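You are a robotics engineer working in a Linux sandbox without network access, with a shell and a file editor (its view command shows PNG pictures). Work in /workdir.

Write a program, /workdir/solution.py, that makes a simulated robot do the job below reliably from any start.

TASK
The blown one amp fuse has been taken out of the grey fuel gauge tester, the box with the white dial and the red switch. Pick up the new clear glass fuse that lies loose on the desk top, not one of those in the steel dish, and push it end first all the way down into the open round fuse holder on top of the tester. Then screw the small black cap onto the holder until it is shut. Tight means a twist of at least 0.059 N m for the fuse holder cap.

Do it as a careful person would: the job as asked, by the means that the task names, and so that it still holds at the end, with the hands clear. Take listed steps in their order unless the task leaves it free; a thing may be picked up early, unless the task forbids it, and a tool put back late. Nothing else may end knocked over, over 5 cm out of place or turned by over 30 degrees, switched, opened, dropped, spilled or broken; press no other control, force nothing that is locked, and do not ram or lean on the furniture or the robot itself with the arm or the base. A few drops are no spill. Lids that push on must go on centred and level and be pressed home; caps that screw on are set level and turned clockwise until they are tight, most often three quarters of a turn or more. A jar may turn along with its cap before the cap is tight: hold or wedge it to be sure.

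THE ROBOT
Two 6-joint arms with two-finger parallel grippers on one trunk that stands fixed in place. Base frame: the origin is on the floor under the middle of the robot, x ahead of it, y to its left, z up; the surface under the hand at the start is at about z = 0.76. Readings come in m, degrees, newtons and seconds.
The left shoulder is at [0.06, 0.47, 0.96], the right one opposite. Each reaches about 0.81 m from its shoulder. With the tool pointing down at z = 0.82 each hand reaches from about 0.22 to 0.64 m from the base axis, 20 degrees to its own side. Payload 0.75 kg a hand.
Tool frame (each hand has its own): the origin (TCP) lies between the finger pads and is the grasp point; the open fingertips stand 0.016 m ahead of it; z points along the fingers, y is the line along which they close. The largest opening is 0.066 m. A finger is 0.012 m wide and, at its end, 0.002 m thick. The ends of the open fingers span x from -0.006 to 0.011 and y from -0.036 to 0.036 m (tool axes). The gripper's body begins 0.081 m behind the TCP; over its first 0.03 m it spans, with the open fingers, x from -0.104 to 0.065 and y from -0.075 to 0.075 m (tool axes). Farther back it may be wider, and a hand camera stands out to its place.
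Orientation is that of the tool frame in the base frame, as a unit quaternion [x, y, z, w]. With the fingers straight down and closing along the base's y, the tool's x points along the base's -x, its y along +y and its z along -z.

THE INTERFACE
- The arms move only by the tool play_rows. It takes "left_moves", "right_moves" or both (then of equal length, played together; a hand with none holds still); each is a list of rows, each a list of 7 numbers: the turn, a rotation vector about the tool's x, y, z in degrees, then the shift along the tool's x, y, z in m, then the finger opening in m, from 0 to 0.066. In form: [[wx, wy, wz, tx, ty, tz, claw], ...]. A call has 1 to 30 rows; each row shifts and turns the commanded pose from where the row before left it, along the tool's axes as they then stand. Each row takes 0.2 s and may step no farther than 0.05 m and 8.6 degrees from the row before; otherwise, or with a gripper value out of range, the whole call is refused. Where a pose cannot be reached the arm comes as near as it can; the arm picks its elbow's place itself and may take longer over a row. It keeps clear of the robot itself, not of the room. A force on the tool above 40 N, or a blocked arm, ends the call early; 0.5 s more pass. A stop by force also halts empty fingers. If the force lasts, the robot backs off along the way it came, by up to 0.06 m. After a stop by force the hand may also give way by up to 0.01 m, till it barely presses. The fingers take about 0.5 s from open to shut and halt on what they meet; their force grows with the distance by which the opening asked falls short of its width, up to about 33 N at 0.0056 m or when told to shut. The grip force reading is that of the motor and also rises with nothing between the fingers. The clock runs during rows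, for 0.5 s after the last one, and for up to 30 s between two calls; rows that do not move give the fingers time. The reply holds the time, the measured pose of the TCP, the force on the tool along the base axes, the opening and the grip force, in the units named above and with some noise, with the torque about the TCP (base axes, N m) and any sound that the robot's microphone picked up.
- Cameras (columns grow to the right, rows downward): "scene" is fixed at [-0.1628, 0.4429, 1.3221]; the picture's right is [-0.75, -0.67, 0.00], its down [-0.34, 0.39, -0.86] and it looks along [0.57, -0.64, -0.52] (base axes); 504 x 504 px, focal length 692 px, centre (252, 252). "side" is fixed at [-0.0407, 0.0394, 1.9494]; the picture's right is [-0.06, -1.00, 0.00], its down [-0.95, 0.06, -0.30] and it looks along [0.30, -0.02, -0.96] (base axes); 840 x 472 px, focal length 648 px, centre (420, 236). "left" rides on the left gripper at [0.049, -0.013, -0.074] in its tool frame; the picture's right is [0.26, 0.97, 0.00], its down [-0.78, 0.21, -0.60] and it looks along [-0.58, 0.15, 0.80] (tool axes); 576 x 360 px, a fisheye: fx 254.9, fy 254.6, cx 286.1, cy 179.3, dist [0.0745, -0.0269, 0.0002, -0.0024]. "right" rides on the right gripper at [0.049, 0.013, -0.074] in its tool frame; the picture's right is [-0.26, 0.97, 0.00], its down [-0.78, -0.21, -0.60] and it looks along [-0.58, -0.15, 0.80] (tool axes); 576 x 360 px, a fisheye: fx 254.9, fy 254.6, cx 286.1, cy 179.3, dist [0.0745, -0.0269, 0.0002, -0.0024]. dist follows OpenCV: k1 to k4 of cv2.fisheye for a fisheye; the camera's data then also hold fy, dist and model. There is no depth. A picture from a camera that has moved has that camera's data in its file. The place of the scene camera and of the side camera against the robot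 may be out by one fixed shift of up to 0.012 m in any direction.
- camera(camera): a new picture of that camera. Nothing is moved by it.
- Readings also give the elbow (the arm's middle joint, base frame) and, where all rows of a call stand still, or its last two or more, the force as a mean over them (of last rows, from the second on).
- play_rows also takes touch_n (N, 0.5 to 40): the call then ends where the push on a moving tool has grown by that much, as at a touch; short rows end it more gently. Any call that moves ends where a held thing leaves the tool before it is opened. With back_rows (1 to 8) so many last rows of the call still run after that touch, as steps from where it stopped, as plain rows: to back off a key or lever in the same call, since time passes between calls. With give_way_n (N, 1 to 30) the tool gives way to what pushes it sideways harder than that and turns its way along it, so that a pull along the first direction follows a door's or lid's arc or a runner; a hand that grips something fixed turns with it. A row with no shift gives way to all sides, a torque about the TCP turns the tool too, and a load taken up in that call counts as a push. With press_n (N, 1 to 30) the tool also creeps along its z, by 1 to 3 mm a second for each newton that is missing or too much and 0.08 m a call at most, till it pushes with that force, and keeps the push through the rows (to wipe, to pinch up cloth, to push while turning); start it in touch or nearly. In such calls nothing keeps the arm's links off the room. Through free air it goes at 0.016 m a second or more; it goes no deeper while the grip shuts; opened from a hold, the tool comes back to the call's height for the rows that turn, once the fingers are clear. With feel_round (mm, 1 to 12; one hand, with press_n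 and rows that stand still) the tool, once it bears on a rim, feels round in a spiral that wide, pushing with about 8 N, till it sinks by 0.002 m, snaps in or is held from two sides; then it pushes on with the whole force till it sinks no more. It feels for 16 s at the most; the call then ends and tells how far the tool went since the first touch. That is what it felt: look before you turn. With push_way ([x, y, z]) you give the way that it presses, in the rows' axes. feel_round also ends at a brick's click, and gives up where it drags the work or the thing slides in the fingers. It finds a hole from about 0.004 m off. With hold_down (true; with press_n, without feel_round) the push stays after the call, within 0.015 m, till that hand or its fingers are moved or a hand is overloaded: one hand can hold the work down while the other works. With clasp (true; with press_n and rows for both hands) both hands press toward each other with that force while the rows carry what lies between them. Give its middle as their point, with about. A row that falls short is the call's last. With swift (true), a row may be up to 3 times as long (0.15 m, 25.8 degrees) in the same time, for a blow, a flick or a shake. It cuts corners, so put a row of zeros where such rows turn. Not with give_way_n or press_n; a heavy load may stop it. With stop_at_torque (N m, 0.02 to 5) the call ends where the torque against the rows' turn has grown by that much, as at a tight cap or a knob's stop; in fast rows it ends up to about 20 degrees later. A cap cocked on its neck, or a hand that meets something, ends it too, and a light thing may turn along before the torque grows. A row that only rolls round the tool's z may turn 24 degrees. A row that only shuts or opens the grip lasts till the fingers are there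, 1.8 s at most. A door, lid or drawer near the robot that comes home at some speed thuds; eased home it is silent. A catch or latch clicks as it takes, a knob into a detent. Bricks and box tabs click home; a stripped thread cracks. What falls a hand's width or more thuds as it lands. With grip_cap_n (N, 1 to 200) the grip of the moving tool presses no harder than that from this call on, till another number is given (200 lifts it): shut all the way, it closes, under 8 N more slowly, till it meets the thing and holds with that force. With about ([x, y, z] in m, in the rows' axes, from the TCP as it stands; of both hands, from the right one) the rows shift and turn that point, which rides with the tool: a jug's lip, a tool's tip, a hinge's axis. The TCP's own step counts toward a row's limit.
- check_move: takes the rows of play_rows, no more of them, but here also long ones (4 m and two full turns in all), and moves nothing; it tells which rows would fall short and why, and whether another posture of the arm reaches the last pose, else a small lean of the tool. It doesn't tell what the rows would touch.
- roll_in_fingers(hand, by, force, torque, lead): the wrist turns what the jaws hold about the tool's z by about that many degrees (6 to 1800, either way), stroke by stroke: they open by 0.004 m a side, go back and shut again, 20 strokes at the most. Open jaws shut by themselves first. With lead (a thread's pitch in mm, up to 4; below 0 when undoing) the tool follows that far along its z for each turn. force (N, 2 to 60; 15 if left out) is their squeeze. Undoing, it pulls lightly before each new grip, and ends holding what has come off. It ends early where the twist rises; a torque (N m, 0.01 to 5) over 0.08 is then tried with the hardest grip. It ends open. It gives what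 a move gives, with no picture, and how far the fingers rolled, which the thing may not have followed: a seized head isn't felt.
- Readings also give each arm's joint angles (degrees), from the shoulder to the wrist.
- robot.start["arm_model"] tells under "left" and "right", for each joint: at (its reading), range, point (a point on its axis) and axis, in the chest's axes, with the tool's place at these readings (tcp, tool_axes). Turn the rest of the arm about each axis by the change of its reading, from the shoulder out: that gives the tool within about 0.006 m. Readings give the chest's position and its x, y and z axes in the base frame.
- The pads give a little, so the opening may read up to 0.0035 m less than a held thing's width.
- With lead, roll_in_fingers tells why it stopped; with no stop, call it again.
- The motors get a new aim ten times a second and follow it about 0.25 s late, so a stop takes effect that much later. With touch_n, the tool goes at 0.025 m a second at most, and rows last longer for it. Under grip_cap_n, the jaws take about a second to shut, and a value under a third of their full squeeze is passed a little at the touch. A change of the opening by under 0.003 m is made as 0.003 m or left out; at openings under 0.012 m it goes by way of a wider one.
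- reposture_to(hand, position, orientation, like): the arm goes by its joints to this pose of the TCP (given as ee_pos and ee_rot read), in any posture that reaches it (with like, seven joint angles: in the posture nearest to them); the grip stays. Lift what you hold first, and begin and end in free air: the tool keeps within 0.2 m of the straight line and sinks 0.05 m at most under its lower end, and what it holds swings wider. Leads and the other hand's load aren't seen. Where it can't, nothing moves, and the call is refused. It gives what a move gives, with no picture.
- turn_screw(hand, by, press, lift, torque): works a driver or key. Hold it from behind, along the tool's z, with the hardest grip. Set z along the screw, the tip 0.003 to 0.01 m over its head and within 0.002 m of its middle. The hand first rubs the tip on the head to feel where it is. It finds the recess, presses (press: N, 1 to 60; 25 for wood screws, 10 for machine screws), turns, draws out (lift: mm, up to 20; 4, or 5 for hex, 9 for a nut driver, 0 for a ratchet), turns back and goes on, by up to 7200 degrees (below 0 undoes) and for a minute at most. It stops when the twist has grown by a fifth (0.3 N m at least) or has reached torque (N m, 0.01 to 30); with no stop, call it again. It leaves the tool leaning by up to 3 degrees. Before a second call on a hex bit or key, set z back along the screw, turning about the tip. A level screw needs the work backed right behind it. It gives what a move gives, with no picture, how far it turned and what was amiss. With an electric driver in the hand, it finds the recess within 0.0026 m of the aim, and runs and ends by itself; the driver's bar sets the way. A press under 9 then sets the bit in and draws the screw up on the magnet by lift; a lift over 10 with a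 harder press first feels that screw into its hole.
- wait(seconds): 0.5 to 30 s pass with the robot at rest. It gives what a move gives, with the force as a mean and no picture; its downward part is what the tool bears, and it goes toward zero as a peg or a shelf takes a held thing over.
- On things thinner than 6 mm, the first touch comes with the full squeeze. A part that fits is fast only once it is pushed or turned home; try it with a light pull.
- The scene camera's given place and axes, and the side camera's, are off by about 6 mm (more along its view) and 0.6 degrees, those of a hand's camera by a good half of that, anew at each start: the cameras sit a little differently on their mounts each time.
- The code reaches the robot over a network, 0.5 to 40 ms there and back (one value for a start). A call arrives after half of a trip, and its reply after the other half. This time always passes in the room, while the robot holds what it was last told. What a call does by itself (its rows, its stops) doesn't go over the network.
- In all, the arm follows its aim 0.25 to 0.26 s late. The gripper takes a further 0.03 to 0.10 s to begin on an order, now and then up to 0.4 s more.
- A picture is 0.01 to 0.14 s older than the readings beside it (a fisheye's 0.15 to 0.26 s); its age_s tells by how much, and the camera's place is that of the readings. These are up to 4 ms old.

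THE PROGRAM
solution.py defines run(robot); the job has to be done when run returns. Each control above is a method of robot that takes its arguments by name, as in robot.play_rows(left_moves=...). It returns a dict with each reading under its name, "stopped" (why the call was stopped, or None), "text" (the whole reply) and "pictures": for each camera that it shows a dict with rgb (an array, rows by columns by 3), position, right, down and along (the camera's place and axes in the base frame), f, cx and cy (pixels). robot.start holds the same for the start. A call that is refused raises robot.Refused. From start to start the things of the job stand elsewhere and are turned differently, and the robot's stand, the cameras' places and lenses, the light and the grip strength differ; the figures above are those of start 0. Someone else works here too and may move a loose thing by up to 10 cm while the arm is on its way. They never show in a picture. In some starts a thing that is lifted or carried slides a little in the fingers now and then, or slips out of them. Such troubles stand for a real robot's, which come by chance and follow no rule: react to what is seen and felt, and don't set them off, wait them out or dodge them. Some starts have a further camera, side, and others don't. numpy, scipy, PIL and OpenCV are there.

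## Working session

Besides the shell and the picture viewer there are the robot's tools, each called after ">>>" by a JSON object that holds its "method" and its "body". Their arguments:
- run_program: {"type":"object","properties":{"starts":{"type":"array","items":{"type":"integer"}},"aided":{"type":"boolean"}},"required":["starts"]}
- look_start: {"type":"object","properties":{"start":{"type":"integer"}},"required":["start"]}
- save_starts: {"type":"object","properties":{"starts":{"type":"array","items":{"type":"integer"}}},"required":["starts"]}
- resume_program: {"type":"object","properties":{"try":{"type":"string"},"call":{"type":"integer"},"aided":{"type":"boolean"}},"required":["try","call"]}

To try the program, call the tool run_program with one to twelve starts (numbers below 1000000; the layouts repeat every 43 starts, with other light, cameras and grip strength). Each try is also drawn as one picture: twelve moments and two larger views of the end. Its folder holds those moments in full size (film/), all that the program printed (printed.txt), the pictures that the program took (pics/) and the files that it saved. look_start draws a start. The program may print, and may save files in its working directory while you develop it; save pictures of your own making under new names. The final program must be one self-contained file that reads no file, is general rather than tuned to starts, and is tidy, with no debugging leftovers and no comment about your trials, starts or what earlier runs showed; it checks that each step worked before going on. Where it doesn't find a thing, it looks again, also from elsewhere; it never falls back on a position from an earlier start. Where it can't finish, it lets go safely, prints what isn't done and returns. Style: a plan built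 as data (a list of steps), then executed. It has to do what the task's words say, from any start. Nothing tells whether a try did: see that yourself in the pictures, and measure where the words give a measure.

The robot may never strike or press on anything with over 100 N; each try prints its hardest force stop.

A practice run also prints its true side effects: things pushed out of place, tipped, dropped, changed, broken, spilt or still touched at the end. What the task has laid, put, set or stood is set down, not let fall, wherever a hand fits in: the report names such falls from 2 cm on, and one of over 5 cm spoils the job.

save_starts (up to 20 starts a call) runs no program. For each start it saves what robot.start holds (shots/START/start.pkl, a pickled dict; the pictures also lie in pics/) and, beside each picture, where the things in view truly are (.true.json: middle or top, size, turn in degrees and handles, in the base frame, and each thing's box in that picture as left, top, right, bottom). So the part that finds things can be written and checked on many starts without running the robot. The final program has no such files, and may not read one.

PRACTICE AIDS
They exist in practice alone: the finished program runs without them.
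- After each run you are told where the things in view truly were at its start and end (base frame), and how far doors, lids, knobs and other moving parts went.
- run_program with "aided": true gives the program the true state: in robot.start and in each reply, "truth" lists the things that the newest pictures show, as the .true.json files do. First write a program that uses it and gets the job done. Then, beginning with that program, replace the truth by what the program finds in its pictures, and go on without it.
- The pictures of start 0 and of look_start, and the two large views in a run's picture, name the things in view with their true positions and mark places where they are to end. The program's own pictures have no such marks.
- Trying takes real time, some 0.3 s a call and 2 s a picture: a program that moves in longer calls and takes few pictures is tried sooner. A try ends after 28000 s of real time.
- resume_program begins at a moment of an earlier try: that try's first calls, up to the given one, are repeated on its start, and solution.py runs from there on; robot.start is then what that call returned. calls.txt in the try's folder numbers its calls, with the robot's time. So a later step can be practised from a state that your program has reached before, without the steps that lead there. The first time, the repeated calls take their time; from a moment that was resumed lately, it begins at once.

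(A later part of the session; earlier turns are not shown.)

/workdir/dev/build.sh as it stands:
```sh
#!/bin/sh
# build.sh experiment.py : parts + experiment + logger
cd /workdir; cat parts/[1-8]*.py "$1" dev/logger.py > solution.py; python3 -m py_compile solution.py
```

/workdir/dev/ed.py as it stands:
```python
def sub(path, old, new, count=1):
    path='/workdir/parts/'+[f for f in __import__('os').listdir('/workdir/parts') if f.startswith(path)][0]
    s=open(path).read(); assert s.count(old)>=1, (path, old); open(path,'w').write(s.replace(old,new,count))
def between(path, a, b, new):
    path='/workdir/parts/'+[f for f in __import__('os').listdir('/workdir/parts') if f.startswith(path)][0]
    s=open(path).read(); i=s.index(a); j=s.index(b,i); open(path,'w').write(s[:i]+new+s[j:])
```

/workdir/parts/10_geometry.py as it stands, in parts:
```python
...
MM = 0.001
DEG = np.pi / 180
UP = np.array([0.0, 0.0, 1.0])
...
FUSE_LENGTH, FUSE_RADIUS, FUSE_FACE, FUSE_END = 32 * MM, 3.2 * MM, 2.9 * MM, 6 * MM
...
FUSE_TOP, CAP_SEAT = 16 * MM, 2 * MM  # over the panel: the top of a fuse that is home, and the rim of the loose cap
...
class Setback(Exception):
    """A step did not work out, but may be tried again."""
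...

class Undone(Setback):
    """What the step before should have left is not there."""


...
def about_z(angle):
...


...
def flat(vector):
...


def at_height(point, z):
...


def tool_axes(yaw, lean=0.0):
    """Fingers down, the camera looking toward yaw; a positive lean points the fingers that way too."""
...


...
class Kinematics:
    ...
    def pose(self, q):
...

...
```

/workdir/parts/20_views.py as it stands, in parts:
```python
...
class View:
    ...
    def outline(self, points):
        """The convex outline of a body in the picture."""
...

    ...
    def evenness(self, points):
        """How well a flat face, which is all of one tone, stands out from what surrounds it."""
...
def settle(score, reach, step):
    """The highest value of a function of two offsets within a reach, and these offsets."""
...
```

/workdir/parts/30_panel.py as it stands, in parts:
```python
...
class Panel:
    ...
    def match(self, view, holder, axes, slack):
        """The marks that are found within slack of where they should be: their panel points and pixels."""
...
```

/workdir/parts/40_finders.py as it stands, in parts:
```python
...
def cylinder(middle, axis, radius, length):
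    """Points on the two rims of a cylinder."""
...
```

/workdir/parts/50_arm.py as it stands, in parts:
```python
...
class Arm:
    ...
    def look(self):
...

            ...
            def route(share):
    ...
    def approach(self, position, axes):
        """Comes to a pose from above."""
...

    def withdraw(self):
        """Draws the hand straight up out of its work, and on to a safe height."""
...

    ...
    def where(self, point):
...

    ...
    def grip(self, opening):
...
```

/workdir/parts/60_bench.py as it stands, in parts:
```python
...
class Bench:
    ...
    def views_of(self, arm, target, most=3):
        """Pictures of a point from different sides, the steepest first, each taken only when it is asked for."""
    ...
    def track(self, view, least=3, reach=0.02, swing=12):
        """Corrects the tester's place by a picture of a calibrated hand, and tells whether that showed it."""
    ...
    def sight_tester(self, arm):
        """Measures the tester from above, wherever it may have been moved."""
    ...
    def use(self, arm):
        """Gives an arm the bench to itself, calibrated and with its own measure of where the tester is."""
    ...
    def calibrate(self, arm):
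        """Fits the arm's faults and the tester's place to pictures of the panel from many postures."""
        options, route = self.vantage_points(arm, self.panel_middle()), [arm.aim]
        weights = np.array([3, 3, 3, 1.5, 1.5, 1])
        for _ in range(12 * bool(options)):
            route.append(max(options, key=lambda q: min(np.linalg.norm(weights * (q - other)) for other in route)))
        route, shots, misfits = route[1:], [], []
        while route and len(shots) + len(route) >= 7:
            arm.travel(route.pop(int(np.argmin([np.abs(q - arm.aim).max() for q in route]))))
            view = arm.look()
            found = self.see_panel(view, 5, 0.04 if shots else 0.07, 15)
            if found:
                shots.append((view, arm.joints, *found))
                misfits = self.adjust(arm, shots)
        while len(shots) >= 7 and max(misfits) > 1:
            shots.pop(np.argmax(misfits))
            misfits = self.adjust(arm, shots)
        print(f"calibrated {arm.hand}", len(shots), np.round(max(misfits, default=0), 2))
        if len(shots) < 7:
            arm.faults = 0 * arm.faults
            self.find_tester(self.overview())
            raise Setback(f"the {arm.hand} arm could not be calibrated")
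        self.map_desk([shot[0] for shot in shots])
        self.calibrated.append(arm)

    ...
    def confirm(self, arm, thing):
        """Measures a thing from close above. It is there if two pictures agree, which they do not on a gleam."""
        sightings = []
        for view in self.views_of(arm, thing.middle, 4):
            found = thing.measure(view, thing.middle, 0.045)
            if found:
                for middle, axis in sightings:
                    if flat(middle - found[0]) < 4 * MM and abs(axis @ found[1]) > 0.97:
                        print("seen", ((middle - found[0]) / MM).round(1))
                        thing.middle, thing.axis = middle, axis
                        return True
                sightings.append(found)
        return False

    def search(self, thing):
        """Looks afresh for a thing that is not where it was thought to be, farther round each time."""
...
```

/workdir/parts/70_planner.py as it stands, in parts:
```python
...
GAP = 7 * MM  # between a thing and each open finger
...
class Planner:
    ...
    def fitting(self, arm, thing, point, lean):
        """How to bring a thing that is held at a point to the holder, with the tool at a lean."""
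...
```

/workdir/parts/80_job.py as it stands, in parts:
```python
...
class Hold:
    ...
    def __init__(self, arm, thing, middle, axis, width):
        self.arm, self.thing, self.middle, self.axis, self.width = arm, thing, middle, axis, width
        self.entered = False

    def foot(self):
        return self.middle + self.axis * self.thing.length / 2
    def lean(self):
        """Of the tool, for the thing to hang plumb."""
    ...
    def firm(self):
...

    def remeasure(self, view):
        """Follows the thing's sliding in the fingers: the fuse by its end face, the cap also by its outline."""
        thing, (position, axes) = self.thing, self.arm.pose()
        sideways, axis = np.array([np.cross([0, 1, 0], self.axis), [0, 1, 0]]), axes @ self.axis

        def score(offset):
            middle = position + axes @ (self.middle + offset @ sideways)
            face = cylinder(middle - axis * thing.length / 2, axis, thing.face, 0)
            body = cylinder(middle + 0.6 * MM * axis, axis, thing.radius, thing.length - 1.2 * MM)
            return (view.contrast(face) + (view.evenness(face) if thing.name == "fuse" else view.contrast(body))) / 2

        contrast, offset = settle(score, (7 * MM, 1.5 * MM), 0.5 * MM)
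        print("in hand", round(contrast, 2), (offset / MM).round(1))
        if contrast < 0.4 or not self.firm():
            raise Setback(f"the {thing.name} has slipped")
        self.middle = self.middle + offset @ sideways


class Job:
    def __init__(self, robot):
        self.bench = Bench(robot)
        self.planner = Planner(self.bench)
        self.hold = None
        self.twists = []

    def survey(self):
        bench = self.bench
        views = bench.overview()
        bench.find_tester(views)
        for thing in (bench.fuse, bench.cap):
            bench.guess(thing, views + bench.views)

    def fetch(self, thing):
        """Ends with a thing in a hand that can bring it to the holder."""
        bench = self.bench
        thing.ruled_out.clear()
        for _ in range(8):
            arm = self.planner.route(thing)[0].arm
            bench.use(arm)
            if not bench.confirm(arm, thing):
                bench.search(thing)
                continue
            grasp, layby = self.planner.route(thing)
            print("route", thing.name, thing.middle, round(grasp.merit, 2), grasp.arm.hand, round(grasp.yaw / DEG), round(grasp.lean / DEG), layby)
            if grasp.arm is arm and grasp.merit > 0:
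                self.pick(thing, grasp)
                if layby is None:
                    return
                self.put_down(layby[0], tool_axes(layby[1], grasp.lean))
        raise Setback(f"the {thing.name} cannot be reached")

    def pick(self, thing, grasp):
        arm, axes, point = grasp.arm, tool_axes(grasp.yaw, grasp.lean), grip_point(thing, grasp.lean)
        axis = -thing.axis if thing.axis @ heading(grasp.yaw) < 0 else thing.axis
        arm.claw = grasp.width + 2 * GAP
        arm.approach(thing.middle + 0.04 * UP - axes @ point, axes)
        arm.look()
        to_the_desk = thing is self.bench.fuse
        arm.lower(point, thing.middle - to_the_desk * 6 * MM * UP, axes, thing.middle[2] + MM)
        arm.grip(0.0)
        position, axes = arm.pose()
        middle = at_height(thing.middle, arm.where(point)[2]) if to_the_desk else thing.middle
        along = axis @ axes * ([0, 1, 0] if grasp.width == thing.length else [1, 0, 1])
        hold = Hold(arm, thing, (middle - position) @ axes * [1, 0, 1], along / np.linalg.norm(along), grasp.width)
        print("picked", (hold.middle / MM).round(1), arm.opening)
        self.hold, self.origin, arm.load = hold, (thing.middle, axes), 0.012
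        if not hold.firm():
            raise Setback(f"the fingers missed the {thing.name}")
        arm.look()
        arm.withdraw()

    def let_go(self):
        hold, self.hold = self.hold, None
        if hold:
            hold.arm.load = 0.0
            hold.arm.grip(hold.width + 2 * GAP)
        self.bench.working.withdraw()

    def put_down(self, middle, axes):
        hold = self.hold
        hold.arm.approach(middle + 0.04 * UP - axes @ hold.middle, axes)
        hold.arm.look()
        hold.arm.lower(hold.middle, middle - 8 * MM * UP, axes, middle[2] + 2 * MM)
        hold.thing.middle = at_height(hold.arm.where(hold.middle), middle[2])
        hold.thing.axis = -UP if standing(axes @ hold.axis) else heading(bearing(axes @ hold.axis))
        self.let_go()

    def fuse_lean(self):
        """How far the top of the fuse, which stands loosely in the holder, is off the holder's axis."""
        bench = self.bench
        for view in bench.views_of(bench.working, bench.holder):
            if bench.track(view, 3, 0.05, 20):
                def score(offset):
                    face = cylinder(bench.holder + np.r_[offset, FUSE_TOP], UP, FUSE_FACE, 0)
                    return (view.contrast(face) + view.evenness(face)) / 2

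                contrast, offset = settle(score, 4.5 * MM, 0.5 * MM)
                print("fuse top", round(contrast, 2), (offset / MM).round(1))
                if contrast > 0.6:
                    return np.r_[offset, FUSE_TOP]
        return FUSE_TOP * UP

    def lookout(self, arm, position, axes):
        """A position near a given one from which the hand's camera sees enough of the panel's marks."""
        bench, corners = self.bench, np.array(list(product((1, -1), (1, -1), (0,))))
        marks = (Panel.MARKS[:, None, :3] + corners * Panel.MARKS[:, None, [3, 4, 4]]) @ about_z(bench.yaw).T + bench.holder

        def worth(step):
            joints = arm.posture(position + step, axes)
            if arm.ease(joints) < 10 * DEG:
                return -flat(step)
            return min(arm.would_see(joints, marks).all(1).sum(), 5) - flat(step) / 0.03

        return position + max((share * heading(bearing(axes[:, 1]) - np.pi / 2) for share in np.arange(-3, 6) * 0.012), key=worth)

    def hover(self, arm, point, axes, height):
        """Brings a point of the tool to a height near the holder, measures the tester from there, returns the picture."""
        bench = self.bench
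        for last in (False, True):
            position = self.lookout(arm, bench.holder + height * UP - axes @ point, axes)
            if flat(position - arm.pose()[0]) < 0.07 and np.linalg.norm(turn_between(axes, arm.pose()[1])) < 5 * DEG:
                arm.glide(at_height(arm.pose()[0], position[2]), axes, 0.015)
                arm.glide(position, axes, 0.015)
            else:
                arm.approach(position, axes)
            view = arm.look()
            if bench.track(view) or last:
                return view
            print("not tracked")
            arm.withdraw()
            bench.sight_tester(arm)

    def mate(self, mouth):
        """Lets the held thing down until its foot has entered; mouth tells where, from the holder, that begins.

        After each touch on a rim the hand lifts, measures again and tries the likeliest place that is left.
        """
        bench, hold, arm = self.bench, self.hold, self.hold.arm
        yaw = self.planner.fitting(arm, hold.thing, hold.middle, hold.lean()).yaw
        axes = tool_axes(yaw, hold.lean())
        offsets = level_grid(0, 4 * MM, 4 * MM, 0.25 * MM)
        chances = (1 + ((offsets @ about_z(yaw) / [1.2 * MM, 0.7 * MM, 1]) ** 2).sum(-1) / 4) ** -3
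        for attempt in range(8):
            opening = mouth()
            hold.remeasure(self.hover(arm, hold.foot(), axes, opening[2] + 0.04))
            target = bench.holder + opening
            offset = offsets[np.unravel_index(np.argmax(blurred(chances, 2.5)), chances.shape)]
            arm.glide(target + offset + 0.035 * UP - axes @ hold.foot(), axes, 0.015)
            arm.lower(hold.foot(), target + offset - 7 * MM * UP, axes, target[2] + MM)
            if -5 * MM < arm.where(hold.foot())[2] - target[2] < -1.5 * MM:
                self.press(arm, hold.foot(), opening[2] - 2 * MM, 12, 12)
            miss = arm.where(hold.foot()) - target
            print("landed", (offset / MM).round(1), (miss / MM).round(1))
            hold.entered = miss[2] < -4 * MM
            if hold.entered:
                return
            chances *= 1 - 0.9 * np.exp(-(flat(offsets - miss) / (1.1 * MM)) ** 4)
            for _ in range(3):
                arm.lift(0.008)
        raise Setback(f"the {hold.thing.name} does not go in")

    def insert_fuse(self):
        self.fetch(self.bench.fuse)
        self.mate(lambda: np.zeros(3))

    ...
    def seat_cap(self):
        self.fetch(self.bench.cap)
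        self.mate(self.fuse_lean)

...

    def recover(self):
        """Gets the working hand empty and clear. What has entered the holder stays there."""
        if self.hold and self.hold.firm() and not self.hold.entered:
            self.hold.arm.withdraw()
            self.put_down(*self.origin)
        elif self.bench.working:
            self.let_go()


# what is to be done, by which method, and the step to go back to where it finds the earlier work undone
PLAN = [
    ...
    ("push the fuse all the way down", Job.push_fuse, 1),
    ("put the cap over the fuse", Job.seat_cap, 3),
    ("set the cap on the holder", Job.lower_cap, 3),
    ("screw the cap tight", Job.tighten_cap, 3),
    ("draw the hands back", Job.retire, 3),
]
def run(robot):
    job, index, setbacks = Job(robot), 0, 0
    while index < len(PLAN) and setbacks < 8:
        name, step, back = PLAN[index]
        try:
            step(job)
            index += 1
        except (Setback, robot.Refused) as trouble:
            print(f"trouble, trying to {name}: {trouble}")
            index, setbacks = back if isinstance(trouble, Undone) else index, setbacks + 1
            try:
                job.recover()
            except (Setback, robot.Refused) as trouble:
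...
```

View /workdir/view/a.png

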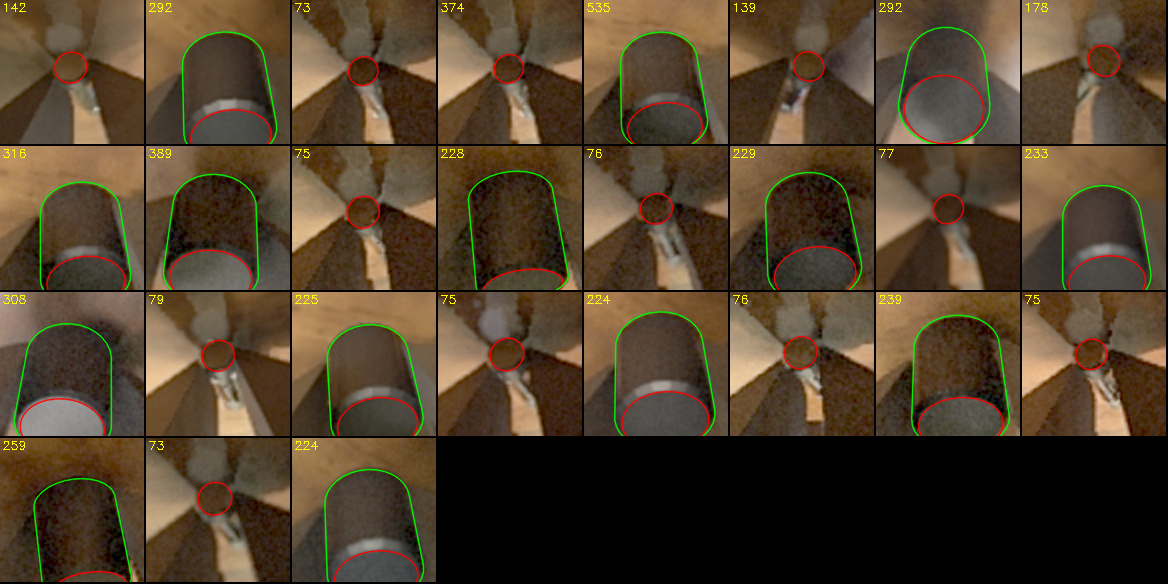

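```bash
cd /workdir && python3 - <<'E'
exec(open('dev/ed.py').read())
sub('10','''class Undone(Setback):''','''class Moved(Setback):
    """Something is no longer where the step had planned for it."""


class Undone(Setback):''')
sub('80','''        self.entered = False

''','''        self.entered, self.slid = False, 0.0

''')
between('80','    def remeasure(self, view):','class Job:','''    def match(self, view, way, reach):
        """Contrast and shift along a way of the thing in a picture: the fuse by its end face, the cap also by its outline."""
        thing, (position, axes) = self.thing, self.arm.pose()
        ways, axis = np.array([way, [0, 1, 0]]), axes @ self.axis

        def score(offset):
            middle = position + axes @ (self.middle + offset @ ways)
            face = cylinder(middle - axis * thing.length / 2, axis, thing.face, 0)
            body = cylinder(middle + 0.6 * MM * axis, axis, thing.radius, thing.length - 1.2 * MM)
            return np.mean([view.contrast(face), view.evenness(face)] + [view.contrast(body)] * (thing.name == "cap"))

        contrast, offset = settle(score, (reach, 1.5 * MM), 0.5 * MM)
        return contrast, offset @ ways

    def measure(self, view):
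        """Finds how far off the middle of the fingers a thing is that still rests on the desk."""
        contrast, shift = self.match(view, np.cross([0, 1, 0], self.axis), 4.5 * MM)
        print("held", round(contrast, 2), ((self.middle + shift) / MM).round(1))
        if contrast > 0.5:
            self.middle = self.middle + shift

    def remeasure(self, view):
        """Follows the thing's sliding in the fingers, which goes along its axis as it hangs."""
        contrast, shift = self.match(view, np.cross([0, 1, 0], self.axis), 4.5 * MM)
        if abs(shift[0]) + abs(shift[2]) > 0.8 * MM:
            contrast, shift = self.match(view, self.axis, 9 * MM)
            print("in hand", round(contrast, 2), (shift / MM).round(1))
        self.middle, self.slid = self.middle + shift, self.slid + shift @ self.axis
        if contrast < 0.45 or abs(self.slid) > 4.5 * MM or not self.firm():
            raise Setback(f"the {self.thing.name} has slipped")


''')
sub('80','''        self.hold = None
        self.twists = []
''','''        self.hold = self.origin = None
        self.wary, self.fuse_top, self.twists = True, FUSE_TOP * UP, []
''')
sub('80','''        for _ in range(8):
            arm = self.planner.route(thing)[0].arm''','''        for _ in range(0 if self.hold else 8):
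            arm = self.planner.route(thing)[0].arm''')
between('80','''        for _ in range(0 if self.hold else 8):''','''    def pick(''','''        for _ in range(8):
            if self.hold:
                return
            arm = self.planner.route(thing)[0].arm
            bench.use(arm)
            if not bench.confirm(arm, thing):
                bench.search(thing)
                continue
            grasp, layby = self.planner.route(thing)
            print("route", thing.name, thing.middle, round(grasp.merit, 2), grasp.arm.hand, round(grasp.yaw / DEG), round(grasp.lean / DEG), layby and layby[0])
            if grasp.arm is arm and grasp.merit > 0:
                self.pick(thing, grasp)
                if layby:
                    self.put_down(layby[0], tool_axes(layby[1], grasp.lean))
        if not self.hold:
            raise Setback(f"the {thing.name} cannot be reached")

''')
sub('80','''        arm.approach(thing.middle + 0.04 * UP - axes @ point, axes)
        arm.look()
''','''        arm.approach(thing.middle + 0.035 * UP - axes @ point, axes)
        seen = thing.measure(arm.look(), thing.middle, 0.012)
        self.wary = not self.wary or bool(seen and flat(seen[0] - thing.middle) < 6 * MM)
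        if not self.wary:
            raise Moved(f"the {thing.name} is not under the hand")
''')
sub('80','''        print("picked", (hold.middle / MM).round(1), arm.opening)
''','')
sub('80','''        arm.look()
        arm.withdraw()

''','''        if grasp.width < thing.length and (to_the_desk == (grasp.lean > 40 * DEG) or not to_the_desk):
            hold.measure(arm.look())
        arm.withdraw()

''')
sub('80','''        if grasp.width < thing.length and (to_the_desk == (grasp.lean > 40 * DEG) or not to_the_desk):''','''        if abs(hold.axis[2]) > 0.6:''')
between('80','    def let_go(self):','    def put_down','''    def let_go(self):
        arm, self.hold = self.bench.working, None
        arm.load = 0.0
        if not arm.claw:
            arm.grip(arm.opening + 2 * GAP + MM)
        arm.withdraw()

''')
sub('80','''        hold.arm.look()
''','')
between('80','    def fuse_lean(self):','    def lookout','''    def sight_fuse(self):
        """Measures where, in the tester's axes, the top of the fuse is: it leans loosely in the holder."""
        bench, self.fuse_top = self.bench, FUSE_TOP * UP
        for view in bench.views_of(bench.working, bench.holder):
            if bench.track(view, 3, 0.05, 20):
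                def score(offset):
                    face = cylinder(bench.holder + np.r_[offset, FUSE_TOP], UP, FUSE_FACE, 0)
                    return (view.contrast(face) + view.evenness(face)) / 2

                contrast, offset = settle(score, 4.5 * MM, 0.5 * MM)
                print("fuse top", round(contrast, 2), (offset / MM).round(1))
                if contrast > 0.6:
                    self.fuse_top = np.r_[offset, FUSE_TOP] @ about_z(bench.yaw)
                    return

''')
sub('80','''        bench = self.bench
        for last in (False, True):''','''        bench, planned = self.bench, self.bench.holder
        for last in (False, True):''')
sub('80','''            bench.sight_tester(arm)

    def mate(self, mouth):
        """Lets the held thing down until its foot has entered; mouth tells where, from the holder, that begins.
''','''            bench.sight_tester(arm)
            if flat(bench.holder - planned) > 0.02:
                raise Moved("the tester has been moved")

    def mate(self):
        """Lets the held thing down until its foot has entered the holder, or has gone over the fuse.
''')
sub('80','''        yaw = self.planner.fitting(arm, hold.thing, hold.middle, hold.lean()).yaw
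        axes = tool_axes(yaw, hold.lean())
''','''        choice, capping = self.planner.fitting(arm, hold.thing, hold.middle, hold.lean()), hold.thing is bench.cap
        if choice.merit < -0.1:
            raise Setback(f"the {arm.hand} arm cannot bring the {hold.thing.name} to the holder")
        axes = tool_axes(choice.yaw, choice.lean)
''')
sub('80','offsets @ about_z(yaw) /','offsets @ about_z(choice.yaw) /')
sub('80','''            opening = mouth()
''','''            if capping and attempt:
                self.sight_fuse()
            opening = capping * about_z(bench.yaw) @ self.fuse_top
''')
sub('80','self.mate(lambda: np.zeros(3))','self.mate()')
sub('80','self.mate(self.fuse_lean)','self.mate()')
sub('80','''    ("put the cap over the fuse", Job.seat_cap, 3),
    ("set the cap on the holder", Job.lower_cap, 3),
    ("screw the cap tight", Job.tighten_cap, 3),
    ("draw the hands back", Job.retire, 3),''','''    ("see how the fuse stands", Job.sight_fuse, 1),
    ("put the cap over the fuse", Job.seat_cap, 3),
    ("set the cap on the holder", Job.lower_cap, 3),
    ("screw the cap tight", Job.tighten_cap, 3),
    ("draw the hands back", Job.retire, 3),''')
between('80','    def recover(self):','# what is to be done','''    def recover(self, trouble):
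        """Gets the working hand clear, and empty unless its grip is still good. What has entered the holder stays."""
        hold = self.hold
        if hold and not hold.entered:
            if hold.firm():
                hold.arm.withdraw()
                return None if isinstance(trouble, Moved) else self.put_down(*self.origin)
            hold.thing.middle = at_height(hold.arm.where(hold.middle), self.origin[0][2])
        if self.bench.working:
            self.let_go()


''')
sub('80','job.recover()','job.recover(trouble)')
sub('60','''                        print("seen", ((middle - found[0]) / MM).round(1))
''','')
sub('60','''        print(f"calibrated {arm.hand}", len(shots), np.round(max(misfits, default=0), 2))
''','''        if len(shots) < 11:
            print(f"calibrated {arm.hand}", len(shots), np.round(max(misfits, default=0), 2))
''')
E
dev/build.sh /dev/null; sed -n '/def fetch/,/def put_down/p' parts/80_job.py
```

```text
    def fetch(self, thing):
        """Ends with a thing in a hand that can bring it to the holder."""
        bench = self.bench
        thing.ruled_out.clear()
        for _ in range(8):
            if self.hold:
                return
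            arm = self.planner.route(thing)[0].arm
            bench.use(arm)
            if not bench.confirm(arm, thing):
                bench.search(thing)
                continue
            grasp, layby = self.planner.route(thing)
            print("route", thing.name, thing.middle, round(grasp.merit, 2), grasp.arm.hand, round(grasp.yaw / DEG), round(grasp.lean / DEG), layby and layby[0])
            if grasp.arm is arm and grasp.merit > 0:
                self.pick(thing, grasp)
                if layby:
                    self.put_down(layby[0], tool_axes(layby[1], grasp.lean))
        if not self.hold:
            raise Setback(f"the {thing.name} cannot be reached")

    def pick(self, thing, grasp):
        arm, axes, point = grasp.arm, tool_axes(grasp.yaw, grasp.lean), grip_point(thing, grasp.lean)
        axis = -thing.axis if thing.axis @ heading(grasp.yaw) < 0 else thing.axis
        arm.claw = grasp.width + 2 * GAP
        arm.approach(thing.middle + 0.035 * UP - axes @ point, axes)
        seen = thing.measure(arm.look(), thing.middle, 0.012)
        self.wary = not self.wary or bool(seen and flat(seen[0] - thing.middle) < 6 * MM)
        if not self.wary:
            raise Moved(f"the {thing.name} is not under the hand")
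        to_the_desk = thing is self.bench.fuse
        arm.lower(point, thing.middle - to_the_desk * 6 * MM * UP, axes, thing.middle[2] + MM)
        arm.grip(0.0)
        position, axes = arm.pose()
        middle = at_height(thing.middle, arm.where(point)[2]) if to_the_desk else thing.middle
        along = axis @ axes * ([0, 1, 0] if grasp.width == thing.length else [1, 0, 1])
        hold = Hold(arm, thing, (middle - position) @ axes * [1, 0, 1], along / np.linalg.norm(along), grasp.width)
        self.hold, self.origin, arm.load = hold, (thing.middle, axes), 0.012
        if not hold.firm():
            raise Setback(f"the fingers missed the {thing.name}")
        if abs(hold.axis[2]) > 0.6:
            hold.measure(arm.look())
        arm.withdraw()

    def let_go(self):
        arm, self.hold = self.bench.working, None
        arm.load = 0.0
        if not arm.claw:
            arm.grip(arm.opening + 2 * GAP + MM)
        arm.withdraw()

    def put_down(self, middle, axes):
```

>>> {"method": "run_program", "body": {"starts": [56,64,66,67,68,70,71,72], "aided": true}}

```text
start 56: the program ran to its end; ended at 433 s after 399 calls; force stops 0; side effects: none; picture: runs/026_start56/film.png
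truly, at the start (base frame, m): one amp fuse middle [0.37, -0.16, 0.763], turned -90.0 degrees; tester fuse holder top [0.384, 0.042, 0.794], turned -12.0 degrees; fuel gauge tester middle [0.339, 0.081, 0.795], turned -12.0 degrees; fuse holder cap middle [0.44, -0.18, 0.77], turned -90.0 degrees; fuel gauge needle middle [0.29, 0.081, 0.812], turned to -0.0 degrees (shut 0.0, open 100.0); tester switch middle [0.344, 0.051, 0.814], turned to -10.0 degrees (shut -10.0, open 10.0); tester battery middle [0.304, 0.132, 0.796], turned -12.0 degrees; smoked five amp fuse middle [0.61, -0.188, 0.767], turned -90.0 degrees; five amp fuse middle [0.61, -0.164, 0.767], turned -85.0 degrees; fuse dish middle [0.61, -0.165, 0.77], turned -90.0 degrees; fifteen amp fuse middle [0.614, -0.176, 0.767], turned -95.0 degrees; smoked one amp fuse middle [0.635, -0.17, 0.767], turned 0.0 degrees; test probe middle [0.514, 0.162, 0.768], turned 108.0 degrees; test probe middle [0.539, 0.153, 0.768], turned 104.0 degrees; soldering iron middle [0.721, -0.33, 0.8], turned 0.0 degrees; monitor power key middle [0.74, -0.137, 0.842], slid to -0.0 (shut 0.0, open 0.001)
truly, at the end (base frame, m): one amp fuse middle [0.389, 0.044, 0.81], turned -165.0 degrees; tester fuse holder top [0.389, 0.044, 0.794], turned -18.0 degrees; fuel gauge tester middle [0.348, 0.087, 0.795], turned -18.0 degrees; tester battery middle [0.318, 0.141, 0.796], turned -18.0 degrees; fuel gauge needle middle [0.299, 0.091, 0.812], turned to 0.0 degrees (shut 0.0, open 100.0); tester switch middle [0.35, 0.057, 0.814], turned to -10.0 degrees (shut -10.0, open 10.0); fuse holder cap middle [0.389, 0.044, 0.821], turned 127.0 degrees; test probe middle [0.514, 0.162, 0.768], turned 108.0 degrees
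truly, parts that move: fuel gauge needle turns from 0 (shut) to 100 (open) degrees: -0 at the start, -0 to -0 on the way, 0 at the end; tester switch turns from -10 (shut) to 10 (open) degrees: -10 at the start, -10 to -10 on the way, -10 at the end; monitor power key slides from 0 (shut) to 1 (open) mm: -0 at the start, -0 to -0 on the way, -0 at the end; multimeter dial turns from 0 (shut) to 135 (open) degrees: 0 at the start, 0 to 0 on the way, 0 at the end; soldering iron power key slides from 0 (shut) to 1 (open) mm: -0 at the start, -0 to -0 on the way, -0 at the end
route fuse [ 0.3707 -0.1623  0.7632] 0.9 right -1 45 None
held 0.77 [-0.3  0.6 20.2]
landed [0. 0. 0.] [ 1.4  2.4 -5.3]
calibrated left 10 0.99
press [16.4 15.8] 8 18.8
fuse top 0.96 [1.6 0.5]
route cap [ 0.441  -0.1822  0.77  ] 0.87 right 0 15 None
held 0.71 [ 4.2  0.4 11.7]
landed [0. 0. 0.] [0.8 2.3 0.5]
fuse top 0.91 [ 0.8 -0.2]
landed [0. 0. 0.] [ 0.8  1.4 -0.1]
fuse top 0.92 [ 0.2 -0.4]
landed [-0.2 -0.2  0. ] [-0.8 -0.6 -7.6]
press [8.4 1.4] 7 14.5
twists 39 0.04 [0.08 0.11 0.05 0.09 0.12 0.33 0.3 ] [ 2.9 -0.4  9.6]

start 64: the program ran to its end; ended at 548 s after 495 calls; force stops 0; side effects: none; picture: runs/026_start64/film.png
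truly, at the start (base frame, m): one amp fuse middle [0.42, -0.01, 0.763], turned -90.0 degrees; tester fuse holder top [0.437, 0.122, 0.794], turned 16.0 degrees; fuel gauge tester middle [0.379, 0.135, 0.795], turned 16.0 degrees; test probe middle [0.564, 0.312, 0.768], turned 108.0 degrees; tester battery middle [0.324, 0.163, 0.796], turned 16.0 degrees; tester switch middle [0.398, 0.111, 0.814], turned to -10.0 degrees (shut -10.0, open 10.0); test probe middle [0.59, 0.303, 0.768], turned 104.0 degrees; fuse holder cap middle [0.49, -0.03, 0.77], turned -90.0 degrees; fuel gauge needle middle [0.336, 0.111, 0.812], turned to -0.0 degrees (shut 0.0, open 100.0); black lead plug middle [0.66, 0.352, 0.797], turned -70.0 degrees; red lead plug middle [0.678, 0.32, 0.797], turned -70.0 degrees; multimeter dial middle [0.713, 0.355, 0.801], turned to 0.0 degrees (shut 0.0, open 135.0); multimeter middle [0.728, 0.36, 0.78], turned -70.0 degrees; test lead middle [0.717, 0.369, 0.764]; test lead middle [0.737, 0.366, 0.766]; smoked five amp fuse middle [0.66, -0.038, 0.767], turned -90.0 degrees
truly, at the end (base frame, m): one amp fuse middle [0.436, 0.122, 0.81], turned 140.0 degrees; tester fuse holder top [0.436, 0.122, 0.794], turned 16.0 degrees; fuel gauge tester middle [0.378, 0.135, 0.795], turned 16.0 degrees; tester battery middle [0.323, 0.163, 0.796], turned 16.0 degrees; fuel gauge needle middle [0.335, 0.111, 0.812], turned to 0.0 degrees (shut 0.0, open 100.0); tester switch middle [0.397, 0.111, 0.814], turned to -10.0 degrees (shut -10.0, open 10.0); fuse holder cap middle [0.436, 0.122, 0.821], turned 159.0 degrees; test probe middle [0.564, 0.312, 0.768], turned 108.0 degrees
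truly, parts that move: tester switch turns from -10 (shut) to 10 (open) degrees: -10 at the start, -10 to -10 on the way, -10 at the end; fuel gauge needle turns from 0 (shut) to 100 (open) degrees: -0 at the start, -0 to -0 on the way, 0 at the end; multimeter dial turns from 0 (shut) to 135 (open) degrees: 0 at the start, 0 to 0 on the way, 0 at the end; monitor power key slides from 0 (shut) to 1 (open) mm: -0 at the start, -0 to -0 on the way, -0 at the end
route fuse [ 0.4129 -0.0086  0.7632] 0.72 right 89 15 [ 0.362  -0.008   0.7632]
route fuse [ 0.3733 -0.0033  0.7632] 0.93 left 347 45 None
held 0.71 [ 0.9  0.6 20.8]
landed [0. 0. 0.] [ 0.7 -0.7 -6.6]
press [23.4 16.2] 9 19.4
fuse top 0.96 [ 0.9 -0.6]
route cap [ 0.4837 -0.0292  0.77  ] 0.61 right 30 30 [0.402 0.012 0.77 ]
trouble, trying to put the cap over the fuse: the cap is not under the hand
route cap [ 0.483  -0.0289  0.77  ] 0.61 right 30 30 [0.402 0.012 0.77 ]
held 0.64 [5.1 0.6 8.7]
route cap [0.4127 0.0209 0.77  ] 0.88 left 300 15 None
held 0.74 [ 3.5  0.  12.8]
landed [0. 0. 0.] [-1.5  0.2 -6.7]
press [9.3 1.1] 8 15.0
twists 37 0.04 [0.08 0.07 0.11 0.11 0.11 0.24 0.25] [ 0.  -0.2 10.1]

start 66: the program ran to its end; ended at 540 s after 505 calls; force stops 0; side effects: none; picture: runs/026_start66/film.png
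truly, at the start (base frame, m): one amp fuse middle [0.42, -0.11, 0.763], turned -90.0 degrees; tester fuse holder top [0.391, 0.162, 0.794], turned 132.0 degrees; fuel gauge tester middle [0.404, 0.104, 0.795], turned 132.0 degrees; tester switch middle [0.418, 0.131, 0.814], turned to -10.0 degrees (shut -10.0, open 10.0); fuel gauge needle middle [0.444, 0.076, 0.812], turned to -0.0 degrees (shut 0.0, open 100.0); tester battery middle [0.402, 0.042, 0.796], turned 132.0 degrees; test probe middle [0.564, 0.212, 0.768], turned 108.0 degrees; test probe middle [0.589, 0.203, 0.768], turned 104.0 degrees; fuse holder cap middle [0.49, -0.13, 0.77], turned -90.0 degrees; black lead plug middle [0.66, 0.252, 0.797], turned -70.0 degrees; red lead plug middle [0.678, 0.22, 0.797], turned -70.0 degrees
truly, at the end (base frame, m): one amp fuse middle [0.393, 0.161, 0.81], turned -23.0 degrees; tester fuse holder top [0.392, 0.161, 0.794], turned 131.0 degrees; fuel gauge tester middle [0.405, 0.103, 0.795], turned 131.0 degrees; fuse holder cap middle [0.392, 0.161, 0.821], turned 55.0 degrees; tester switch middle [0.419, 0.131, 0.814], turned to -10.0 degrees (shut -10.0, open 10.0); fuel gauge needle middle [0.445, 0.075, 0.812], turned to 0.0 degrees (shut 0.0, open 100.0)
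truly, parts that move: tester switch turns from -10 (shut) to 10 (open) degrees: -10 at the start, -10 to -10 on the way, -10 at the end; fuel gauge needle turns from 0 (shut) to 100 (open) degrees: -0 at the start, -0 to -0 on the way, 0 at the end; multimeter dial turns from 0 (shut) to 135 (open) degrees: 0 at the start, 0 to 0 on the way, 0 at the end; keyboard tray slides from 0 (shut) to 280 (open) mm: 0 at the start, 0 to 0 on the way, 0 at the end; monitor power key slides from 0 (shut) to 1 (open) mm: -0 at the start, -0 to -0 on the way, -0 at the end
route fuse [ 0.4078 -0.105   0.7632] 1.05 right 179 0 [ 0.322  -0.028   0.7632]
route fuse [ 0.3299 -0.0369  0.7632] 0.86 left 344 45 None
held 0.8 [-0.8  0.2 22.4]
landed [0. 0. 0.] [-0.6 -1.8 -0.6]
landed [0. 0. 0.] [ 0.3 -0.3 -7.2]
press [25.3 16.1] 8 19.5
fuse top 0.99 [ 1.4 -1.2]
route cap [ 0.4786 -0.1241  0.77  ] 0.93 right 30 15 [ 0.342 -0.008  0.77 ]
held 0.7 [ 1.3 -0.2 12.6]
route cap [ 0.3476 -0.0187  0.77  ] 0.91 left 300 15 None
held 0.76 [ 2.3  0.2 13.5]
landed [0. 0. 0.] [ 1.1  0.  -7.1]
press [8.9 2.7] 6 16.0
twists 35 0.03 [0.08 0.09 0.12 0.11 0.15 0.18 0.18] [ 0.5 -0.   8.7]

start 67: the program ran to its end; ended at 399 s after 376 calls; force stops 0; side effects: none; picture: runs/026_start67/film.png
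truly, at the start (base frame, m): one amp fuse middle [0.42, -0.11, 0.763], turned -90.0 degrees; tester fuse holder top [0.372, 0.1, 0.794], turned -177.0 degrees; fuel gauge tester middle [0.426, 0.075, 0.795], turned -177.0 degrees; tester switch middle [0.413, 0.102, 0.814], turned to -10.0 degrees (shut -10.0, open 10.0); fuel gauge needle middle [0.473, 0.088, 0.812], turned to -0.0 degrees (shut 0.0, open 100.0); tester battery middle [0.473, 0.035, 0.796], turned -177.0 degrees; test probe middle [0.564, 0.212, 0.768], turned 108.0 degrees; fuse holder cap middle [0.49, -0.13, 0.77], turned -90.0 degrees; test probe middle [0.589, 0.203, 0.768], turned 104.0 degrees; black lead plug middle [0.66, 0.252, 0.797], turned -70.0 degrees; red lead plug middle [0.678, 0.22, 0.797], turned -70.0 degrees; multimeter dial middle [0.713, 0.255, 0.801], turned to 0.0 degrees (shut 0.0, open 135.0); multimeter middle [0.727, 0.261, 0.78], turned -70.0 degrees; test lead middle [0.716, 0.269, 0.764]; smoked five amp fuse middle [0.66, -0.138, 0.767], turned -90.0 degrees; five amp fuse middle [0.66, -0.114, 0.767], turned -85.0 degrees
truly, at the end (base frame, m): one amp fuse middle [0.373, 0.1, 0.81], turned -157.0 degrees; tester fuse holder top [0.373, 0.1, 0.794], turned -177.0 degrees; fuel gauge tester middle [0.426, 0.074, 0.795], turned -177.0 degrees; fuse holder cap middle [0.373, 0.1, 0.821], turned 80.0 degrees; tester switch middle [0.413, 0.102, 0.814], turned to -10.0 degrees (shut -10.0, open 10.0); fuel gauge needle middle [0.473, 0.088, 0.812], turned to -0.0 degrees (shut 0.0, open 100.0)
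truly, parts that move: tester switch turns from -10 (shut) to 10 (open) degrees: -10 at the start, -10 to -10 on the way, -10 at the end; fuel gauge needle turns from 0 (shut) to 100 (open) degrees: -0 at the start, -0 to -0 on the way, -0 at the end; multimeter dial turns from 0 (shut) to 135 (open) degrees: 0 at the start, 0 to 0 on the way, 0 at the end; monitor power key slides from 0 (shut) to 1 (open) mm: -0 at the start, -0 to -0 on the way, -0 at the end
route fuse [ 0.4211 -0.1106  0.7632] 0.9 right -1 45 None
held 0.77 [-0.4  0.8 20.7]
landed [0. 0. 0.] [-0.1  1.1  1.4]
press [-1.7 -6.5] 5 10.1
landed [ 0.  -0.5  0. ] [ 1.4  0.6 -6.5]
press [21.2 15.8] 7 18.9
fuse top 0.95 [0.2 0.6]
route cap [ 0.4917 -0.1305  0.77  ] 0.77 right 90 30 None
held 0.84 [ 1.4  0.  12.5]
landed [0. 0. 0.] [ 0.9 -0.2 -6.6]
press [9.4 0.7] 9 11.3
twists 39 0.07 [0.06 0.06 0.11 0.16 0.14 0.19 0.3 ] [ 0.4 -0.9  8.8]

start 68: the program ran to its end; ended at 464 s after 428 calls; force stops 0; side effects: none; picture: runs/026_start68/film.png
truly, at the start (base frame, m): one amp fuse middle [0.42, -0.11, 0.763], turned -90.0 degrees; tester fuse holder top [0.391, 0.053, 0.794], turned -85.0 degrees; fuel gauge tester middle [0.415, 0.107, 0.795], turned -85.0 degrees; tester switch middle [0.388, 0.093, 0.814], turned to -10.0 degrees (shut -10.0, open 10.0); fuel gauge needle middle [0.401, 0.154, 0.812], turned to -0.0 degrees (shut 0.0, open 100.0); tester battery middle [0.454, 0.155, 0.796], turned -85.0 degrees; fuse holder cap middle [0.49, -0.13, 0.77], turned -90.0 degrees; test probe middle [0.564, 0.212, 0.768], turned 108.0 degrees; test probe middle [0.589, 0.203, 0.768], turned 104.0 degrees; five amp fuse middle [0.66, -0.114, 0.767], turned -85.0 degrees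; smoked five amp fuse middle [0.66, -0.138, 0.767], turned -90.0 degrees; fuse dish middle [0.66, -0.115, 0.77], turned -90.0 degrees; fifteen amp fuse middle [0.664, -0.126, 0.767], turned -95.0 degrees; red lead plug middle [0.678, 0.22, 0.797], turned -70.0 degrees; smoked one amp fuse middle [0.685, -0.12, 0.767], turned 0.0 degrees
truly, at the end (base frame, m): tester fuse holder top [0.391, 0.052, 0.794], turned -88.0 degrees; fuel gauge tester middle [0.418, 0.105, 0.795], turned -88.0 degrees; fuel gauge needle middle [0.405, 0.152, 0.812], turned to 0.0 degrees (shut 0.0, open 100.0); tester switch middle [0.39, 0.092, 0.814], turned to -10.0 degrees (shut -10.0, open 10.0); tester battery middle [0.459, 0.151, 0.796], turned -88.0 degrees; fuse holder cap middle [0.391, 0.052, 0.821], turned 147.0 degrees
truly, parts that move: tester switch turns from -10 (shut) to 10 (open) degrees: -10 at the start, -10 to -10 on the way, -10 at the end; fuel gauge needle turns from 0 (shut) to 100 (open) degrees: -0 at the start, -0 to -0 on the way, 0 at the end; multimeter dial turns from 0 (shut) to 135 (open) degrees: 0 at the start, 0 to 0 on the way, 0 at the end; monitor power key slides from 0 (shut) to 1 (open) mm: -0 at the start, -0 to -0 on the way, -0 at the end
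route fuse [ 0.4249 -0.1148  0.7632] 0.92 right -1 45 None
held 0.81 [-0.   0.9 21.2]
landed [0. 0. 0.] [ 0.2  0.8 -6.9]
press [21.4 15.1] 9 19.0
fuse top 0.99 [ 0.6 -1.4]
route cap [ 0.4949 -0.1353  0.77  ] 0.78 right 0 30 None
held 0.79 [ 5.   1.  10.8]
landed [0. 0. 0.] [0.6 1.9 1.5]
fuse top 0.94 [-0.1 -0.6]
landed [0. 0. 0.] [1.1 1.2 1.2]
fuse top 0.94 [0.5 0.1]
landed [-0.2 -0.2  0. ] [0.7 0.6 1.2]
fuse top 0.94 [-0.4 -0.4]
landed [-0.5 -0.5  0. ] [ 0.1  0.6 -6.9]
press [9.1 2.1] 9 11.4
twists 35 0.05 [0.04 0.11 0.1  0.14 0.13 0.18 0.31] [-0.1 -0.3  9. ]

start 70: the program ran to its end; ended at 563 s after 523 calls; force stops 0; side effects: none; picture: runs/026_start70/film.png
truly, at the start (base frame, m): one amp fuse middle [0.37, -0.06, 0.763], turned -90.0 degrees; tester fuse holder top [0.433, 0.184, 0.794], turned 63.0 degrees; fuel gauge tester middle [0.385, 0.151, 0.795], turned 63.0 degrees; fuel gauge needle middle [0.373, 0.103, 0.812], turned to -0.0 degrees (shut 0.0, open 100.0); tester switch middle [0.415, 0.148, 0.814], turned to -10.0 degrees (shut -10.0, open 10.0); tester battery middle [0.326, 0.129, 0.796], turned 63.0 degrees; fuse holder cap middle [0.44, -0.08, 0.77], turned -90.0 degrees; test probe middle [0.514, 0.262, 0.768], turned 108.0 degrees; test probe middle [0.54, 0.253, 0.768], turned 104.0 degrees; smoked five amp fuse middle [0.61, -0.088, 0.767], turned -90.0 degrees; five amp fuse middle [0.61, -0.064, 0.767], turned -85.0 degrees
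truly, at the end (base frame, m): one amp fuse middle [0.435, 0.183, 0.81], turned -59.0 degrees; tester fuse holder top [0.435, 0.183, 0.794], turned 63.0 degrees; fuel gauge tester middle [0.386, 0.15, 0.795], turned 63.0 degrees; fuse holder cap middle [0.435, 0.183, 0.821], turned 132.0 degrees; tester switch middle [0.416, 0.147, 0.814], turned to -10.0 degrees (shut -10.0, open 10.0); tester battery middle [0.327, 0.13, 0.796], turned 63.0 degrees; fuel gauge needle middle [0.373, 0.103, 0.812], turned to 0.0 degrees (shut 0.0, open 100.0); test probe middle [0.514, 0.262, 0.768], turned 108.0 degrees; test probe middle [0.54, 0.253, 0.768], turned 104.0 degrees; black lead plug middle [0.61, 0.302, 0.797], turned -70.0 degrees
truly, parts that move: fuel gauge needle turns from 0 (shut) to 100 (open) degrees: -0 at the start, -0 to -0 on the way, 0 at the end; tester switch turns from -10 (shut) to 10 (open) degrees: -10 at the start, -10 to -10 on the way, -10 at the end; monitor power key slides from 0 (shut) to 1 (open) mm: -0 at the start, -0 to -0 on the way, -0 at the end; soldering iron power key slides from 0 (shut) to 1 (open) mm: -0 at the start, -0 to -0 on the way, -0 at the end; multimeter dial turns from 0 (shut) to 135 (open) degrees: 0 at the start, 0 to 0 on the way, 0 at the end
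route fuse [ 0.366  -0.0527  0.7632] 1.02 right 270 0 [ 0.322  -0.028   0.7632]
trouble, trying to put the fuse into the holder: the fuse is not under the hand
route fuse [ 0.366  -0.0526  0.7632] 1.02 right 269 0 [ 0.322  -0.028   0.7632]
route fuse [ 0.3547 -0.0215  0.7632] 0.87 left 349 45 None
held 0.75 [ 0.2  0.4 20.8]
landed [0. 0. 0.] [ 0.3 -0.2 -6.3]
press [23.6 16.6] 8 18.2
fuse top 0.98 [-0.1 -0.1]
route cap [ 0.4383 -0.0721  0.77  ] 0.94 right 60 15 [ 0.362 -0.008  0.77 ]
held 0.56 [ 5.7  0.  12.6]
route cap [0.3958 0.0026 0.77  ] 0.85 left 300 15 None
held 0.72 [ 3.8 -0.2 12.8]
landed [0. 0. 0.] [ 0.6 -0.5  1.3]
fuse top 0.94 [ 0.4 -0.9]
landed [-0.8  0.2  0. ] [-0.3  0.3 -6.7]
press [9.3 3.6] 6 13.4
twists 40 0.03 [0.   0.15 0.06 0.06 0.2  0.08 0.37] [ 0.2 -1.7  9.5]

start 71: the program ran to its end; ended at 572 s after 518 calls; force stops 0; side effects: none; picture: runs/026_start71/film.png
truly, at the start (base frame, m): one amp fuse middle [0.37, -0.16, 0.763], turned -90.0 degrees; tester fuse holder top [0.447, 0.154, 0.794], turned 97.0 degrees; fuel gauge tester middle [0.425, 0.099, 0.795], turned 97.0 degrees; tester switch middle [0.452, 0.113, 0.814], turned to -10.0 degrees (shut -10.0, open 10.0); fuel gauge needle middle [0.441, 0.052, 0.812], turned to -0.0 degrees (shut 0.0, open 100.0); tester battery middle [0.388, 0.049, 0.796], turned 97.0 degrees; test probe middle [0.514, 0.162, 0.768], turned 108.0 degrees; test probe middle [0.539, 0.153, 0.768], turned 104.0 degrees; fuse holder cap middle [0.44, -0.18, 0.77], turned -90.0 degrees; black lead plug middle [0.61, 0.202, 0.797], turned -70.0 degrees; red lead plug middle [0.628, 0.17, 0.797], turned -70.0 degrees; multimeter dial middle [0.663, 0.205, 0.801], turned to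 0.0 degrees (shut 0.0, open 135.0); multimeter middle [0.678, 0.21, 0.78], turned -70.0 degrees; test lead middle [0.666, 0.219, 0.764]; test lead middle [0.687, 0.216, 0.766]; five amp fuse middle [0.61, -0.164, 0.767], turned -85.0 degrees
truly, at the end (base frame, m): one amp fuse middle [0.447, 0.153, 0.81], turned 127.0 degrees; tester fuse holder top [0.447, 0.153, 0.794], turned 97.0 degrees; fuel gauge tester middle [0.425, 0.098, 0.795], turned 97.0 degrees; fuse holder cap middle [0.447, 0.153, 0.821], turned 39.0 degrees; tester switch middle [0.452, 0.113, 0.814], turned to -10.0 degrees (shut -10.0, open 10.0); tester battery middle [0.388, 0.048, 0.796], turned 97.0 degrees; test probe middle [0.514, 0.162, 0.768], turned 108.0 degrees
truly, parts that move: tester switch turns from -10 (shut) to 10 (open) degrees: -10 at the start, -10 to -10 on the way, -10 at the end; fuel gauge needle turns from 0 (shut) to 100 (open) degrees: -0 at the start, -0 to -0 on the way, 0 at the end; multimeter dial turns from 0 (shut) to 135 (open) degrees: 0 at the start, 0 to 0 on the way, 0 at the end; monitor power key slides from 0 (shut) to 1 (open) mm: -0 at the start, -0 to -0 on the way, -0 at the end; soldering iron power key slides from 0 (shut) to 1 (open) mm: -0 at the start, -0 to -0 on the way, -0 at the end; monitor screen turns from -4 (shut) to 14 (open) degrees: 0 at the start, 0 to 0 on the way, 0 at the end
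route fuse [ 0.3734 -0.1632  0.7632] 1.05 right 270 0 [ 0.282  -0.068   0.7632]
trouble, trying to put the fuse into the holder: the fuse is not under the hand
route fuse [ 0.373  -0.1627  0.7632] 1.05 right -1 0 [ 0.282  -0.068   0.7632]
route fuse [ 0.268  -0.0714  0.7632] 0.93 left 254 45 None
held 0.68 [ 1.1  0.  21.1]
landed [0. 0. 0.] [ 2.9 -1.3 -0.2]
landed [0. 0. 0.] [ 0.1 -0.7 -7.7]
press [21.2 16.5] 7 18.4
fuse top 0.96 [ 1.  -1.9]
route cap [ 0.4431 -0.1822  0.77  ] 1.05 right 300 0 [ 0.342 -0.028  0.77 ]
held 0.66 [ 3.   0.5 13.5]
route cap [ 0.3302 -0.0327  0.77  ] 0.88 left 300 15 None
held 0.72 [ 5.   0.  12.3]
landed [0. 0. 0.] [-0.5  0.4 -8.1]
press [7.9 1. ] 7 14.6
twists 40 0.03 [0.02 0.06 0.07 0.11 0.18 0.14 0.34] [ 0.2 -0.5 10.2]

start 72: the program ran to its end; ended at 373 s after 332 calls; force stops 0; side effects: none; picture: runs/026_start72/film.png
truly, at the start (base frame, m): one amp fuse middle [0.37, -0.11, 0.763], turned -90.0 degrees; tester fuse holder top [0.448, 0.059, 0.794], turned 100.0 degrees; fuel gauge tester middle [0.43, 0.003, 0.795], turned 100.0 degrees; fuse holder cap middle [0.44, -0.13, 0.77], turned -90.0 degrees; tester battery middle [0.396, -0.049, 0.796], turned 100.0 degrees; fuel gauge needle middle [0.449, -0.042, 0.812], turned to -0.0 degrees (shut 0.0, open 100.0); tester switch middle [0.456, 0.019, 0.814], turned to -10.0 degrees (shut -10.0, open 10.0); smoked five amp fuse middle [0.61, -0.138, 0.767], turned -90.0 degrees; fifteen amp fuse middle [0.614, -0.126, 0.767], turned -95.0 degrees; five amp fuse middle [0.61, -0.114, 0.767], turned -85.0 degrees; fuse dish middle [0.61, -0.115, 0.77], turned -90.0 degrees; test probe middle [0.514, 0.212, 0.768], turned 108.0 degrees; smoked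 one amp fuse middle [0.635, -0.12, 0.767], turned 0.0 degrees; soldering iron power key middle [0.692, -0.281, 0.809], slid to -0.0 (shut 0.0, open 0.001); test probe middle [0.539, 0.203, 0.768], turned 104.0 degrees; soldering iron middle [0.721, -0.28, 0.8], turned 0.0 degrees
truly, at the end (base frame, m): one amp fuse middle [0.453, 0.06, 0.81], turned 124.0 degrees; tester fuse holder top [0.453, 0.06, 0.794], turned 96.0 degrees; fuel gauge tester middle [0.43, 0.005, 0.795], turned 96.0 degrees; test probe middle [0.514, 0.212, 0.768], turned 108.0 degrees; fuse holder cap middle [0.453, 0.06, 0.821], turned -1.0 degrees
truly, parts that move: fuel gauge needle turns from 0 (shut) to 100 (open) degrees: -0 at the start, -0 to -0 on the way, 0 at the end; tester switch turns from -10 (shut) to 10 (open) degrees: -10 at the start, -10 to -10 on the way, -10 at the end; soldering iron power key slides from 0 (shut) to 1 (open) mm: -0 at the start, -0 to -0 on the way, -0 at the end; monitor power key slides from 0 (shut) to 1 (open) mm: -0 at the start, -0 to -0 on the way, -0 at the end; multimeter dial turns from 0 (shut) to 135 (open) degrees: 0 at the start, 0 to 0 on the way, 0 at the end
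route fuse [ 0.3748 -0.1169  0.7632] 0.77 right -1 45 None
held 0.69 [ 0.9  0.5 19.5]
press [-2.5 -6.1] 4 9.7
landed [0. 0. 0.] [ 0.2  0.  -6.1]
press [15.8 15.9] 6 19.4
fuse top 0.97 [1.4 0. ]
route cap [ 0.4444 -0.1373  0.77  ] 0.78 right 120 30 None
held 0.76 [ 2.7 -0.2 13.8]
landed [0. 0. 0.] [ 1.   0.5 -7.5]
press [ 8.5 -0.2] 10 11.5
twists 38 0.06 [0.1  0.04 0.12 0.14 0.16 0.26 0.29] [ 3.3 -0.8  9.7]
```

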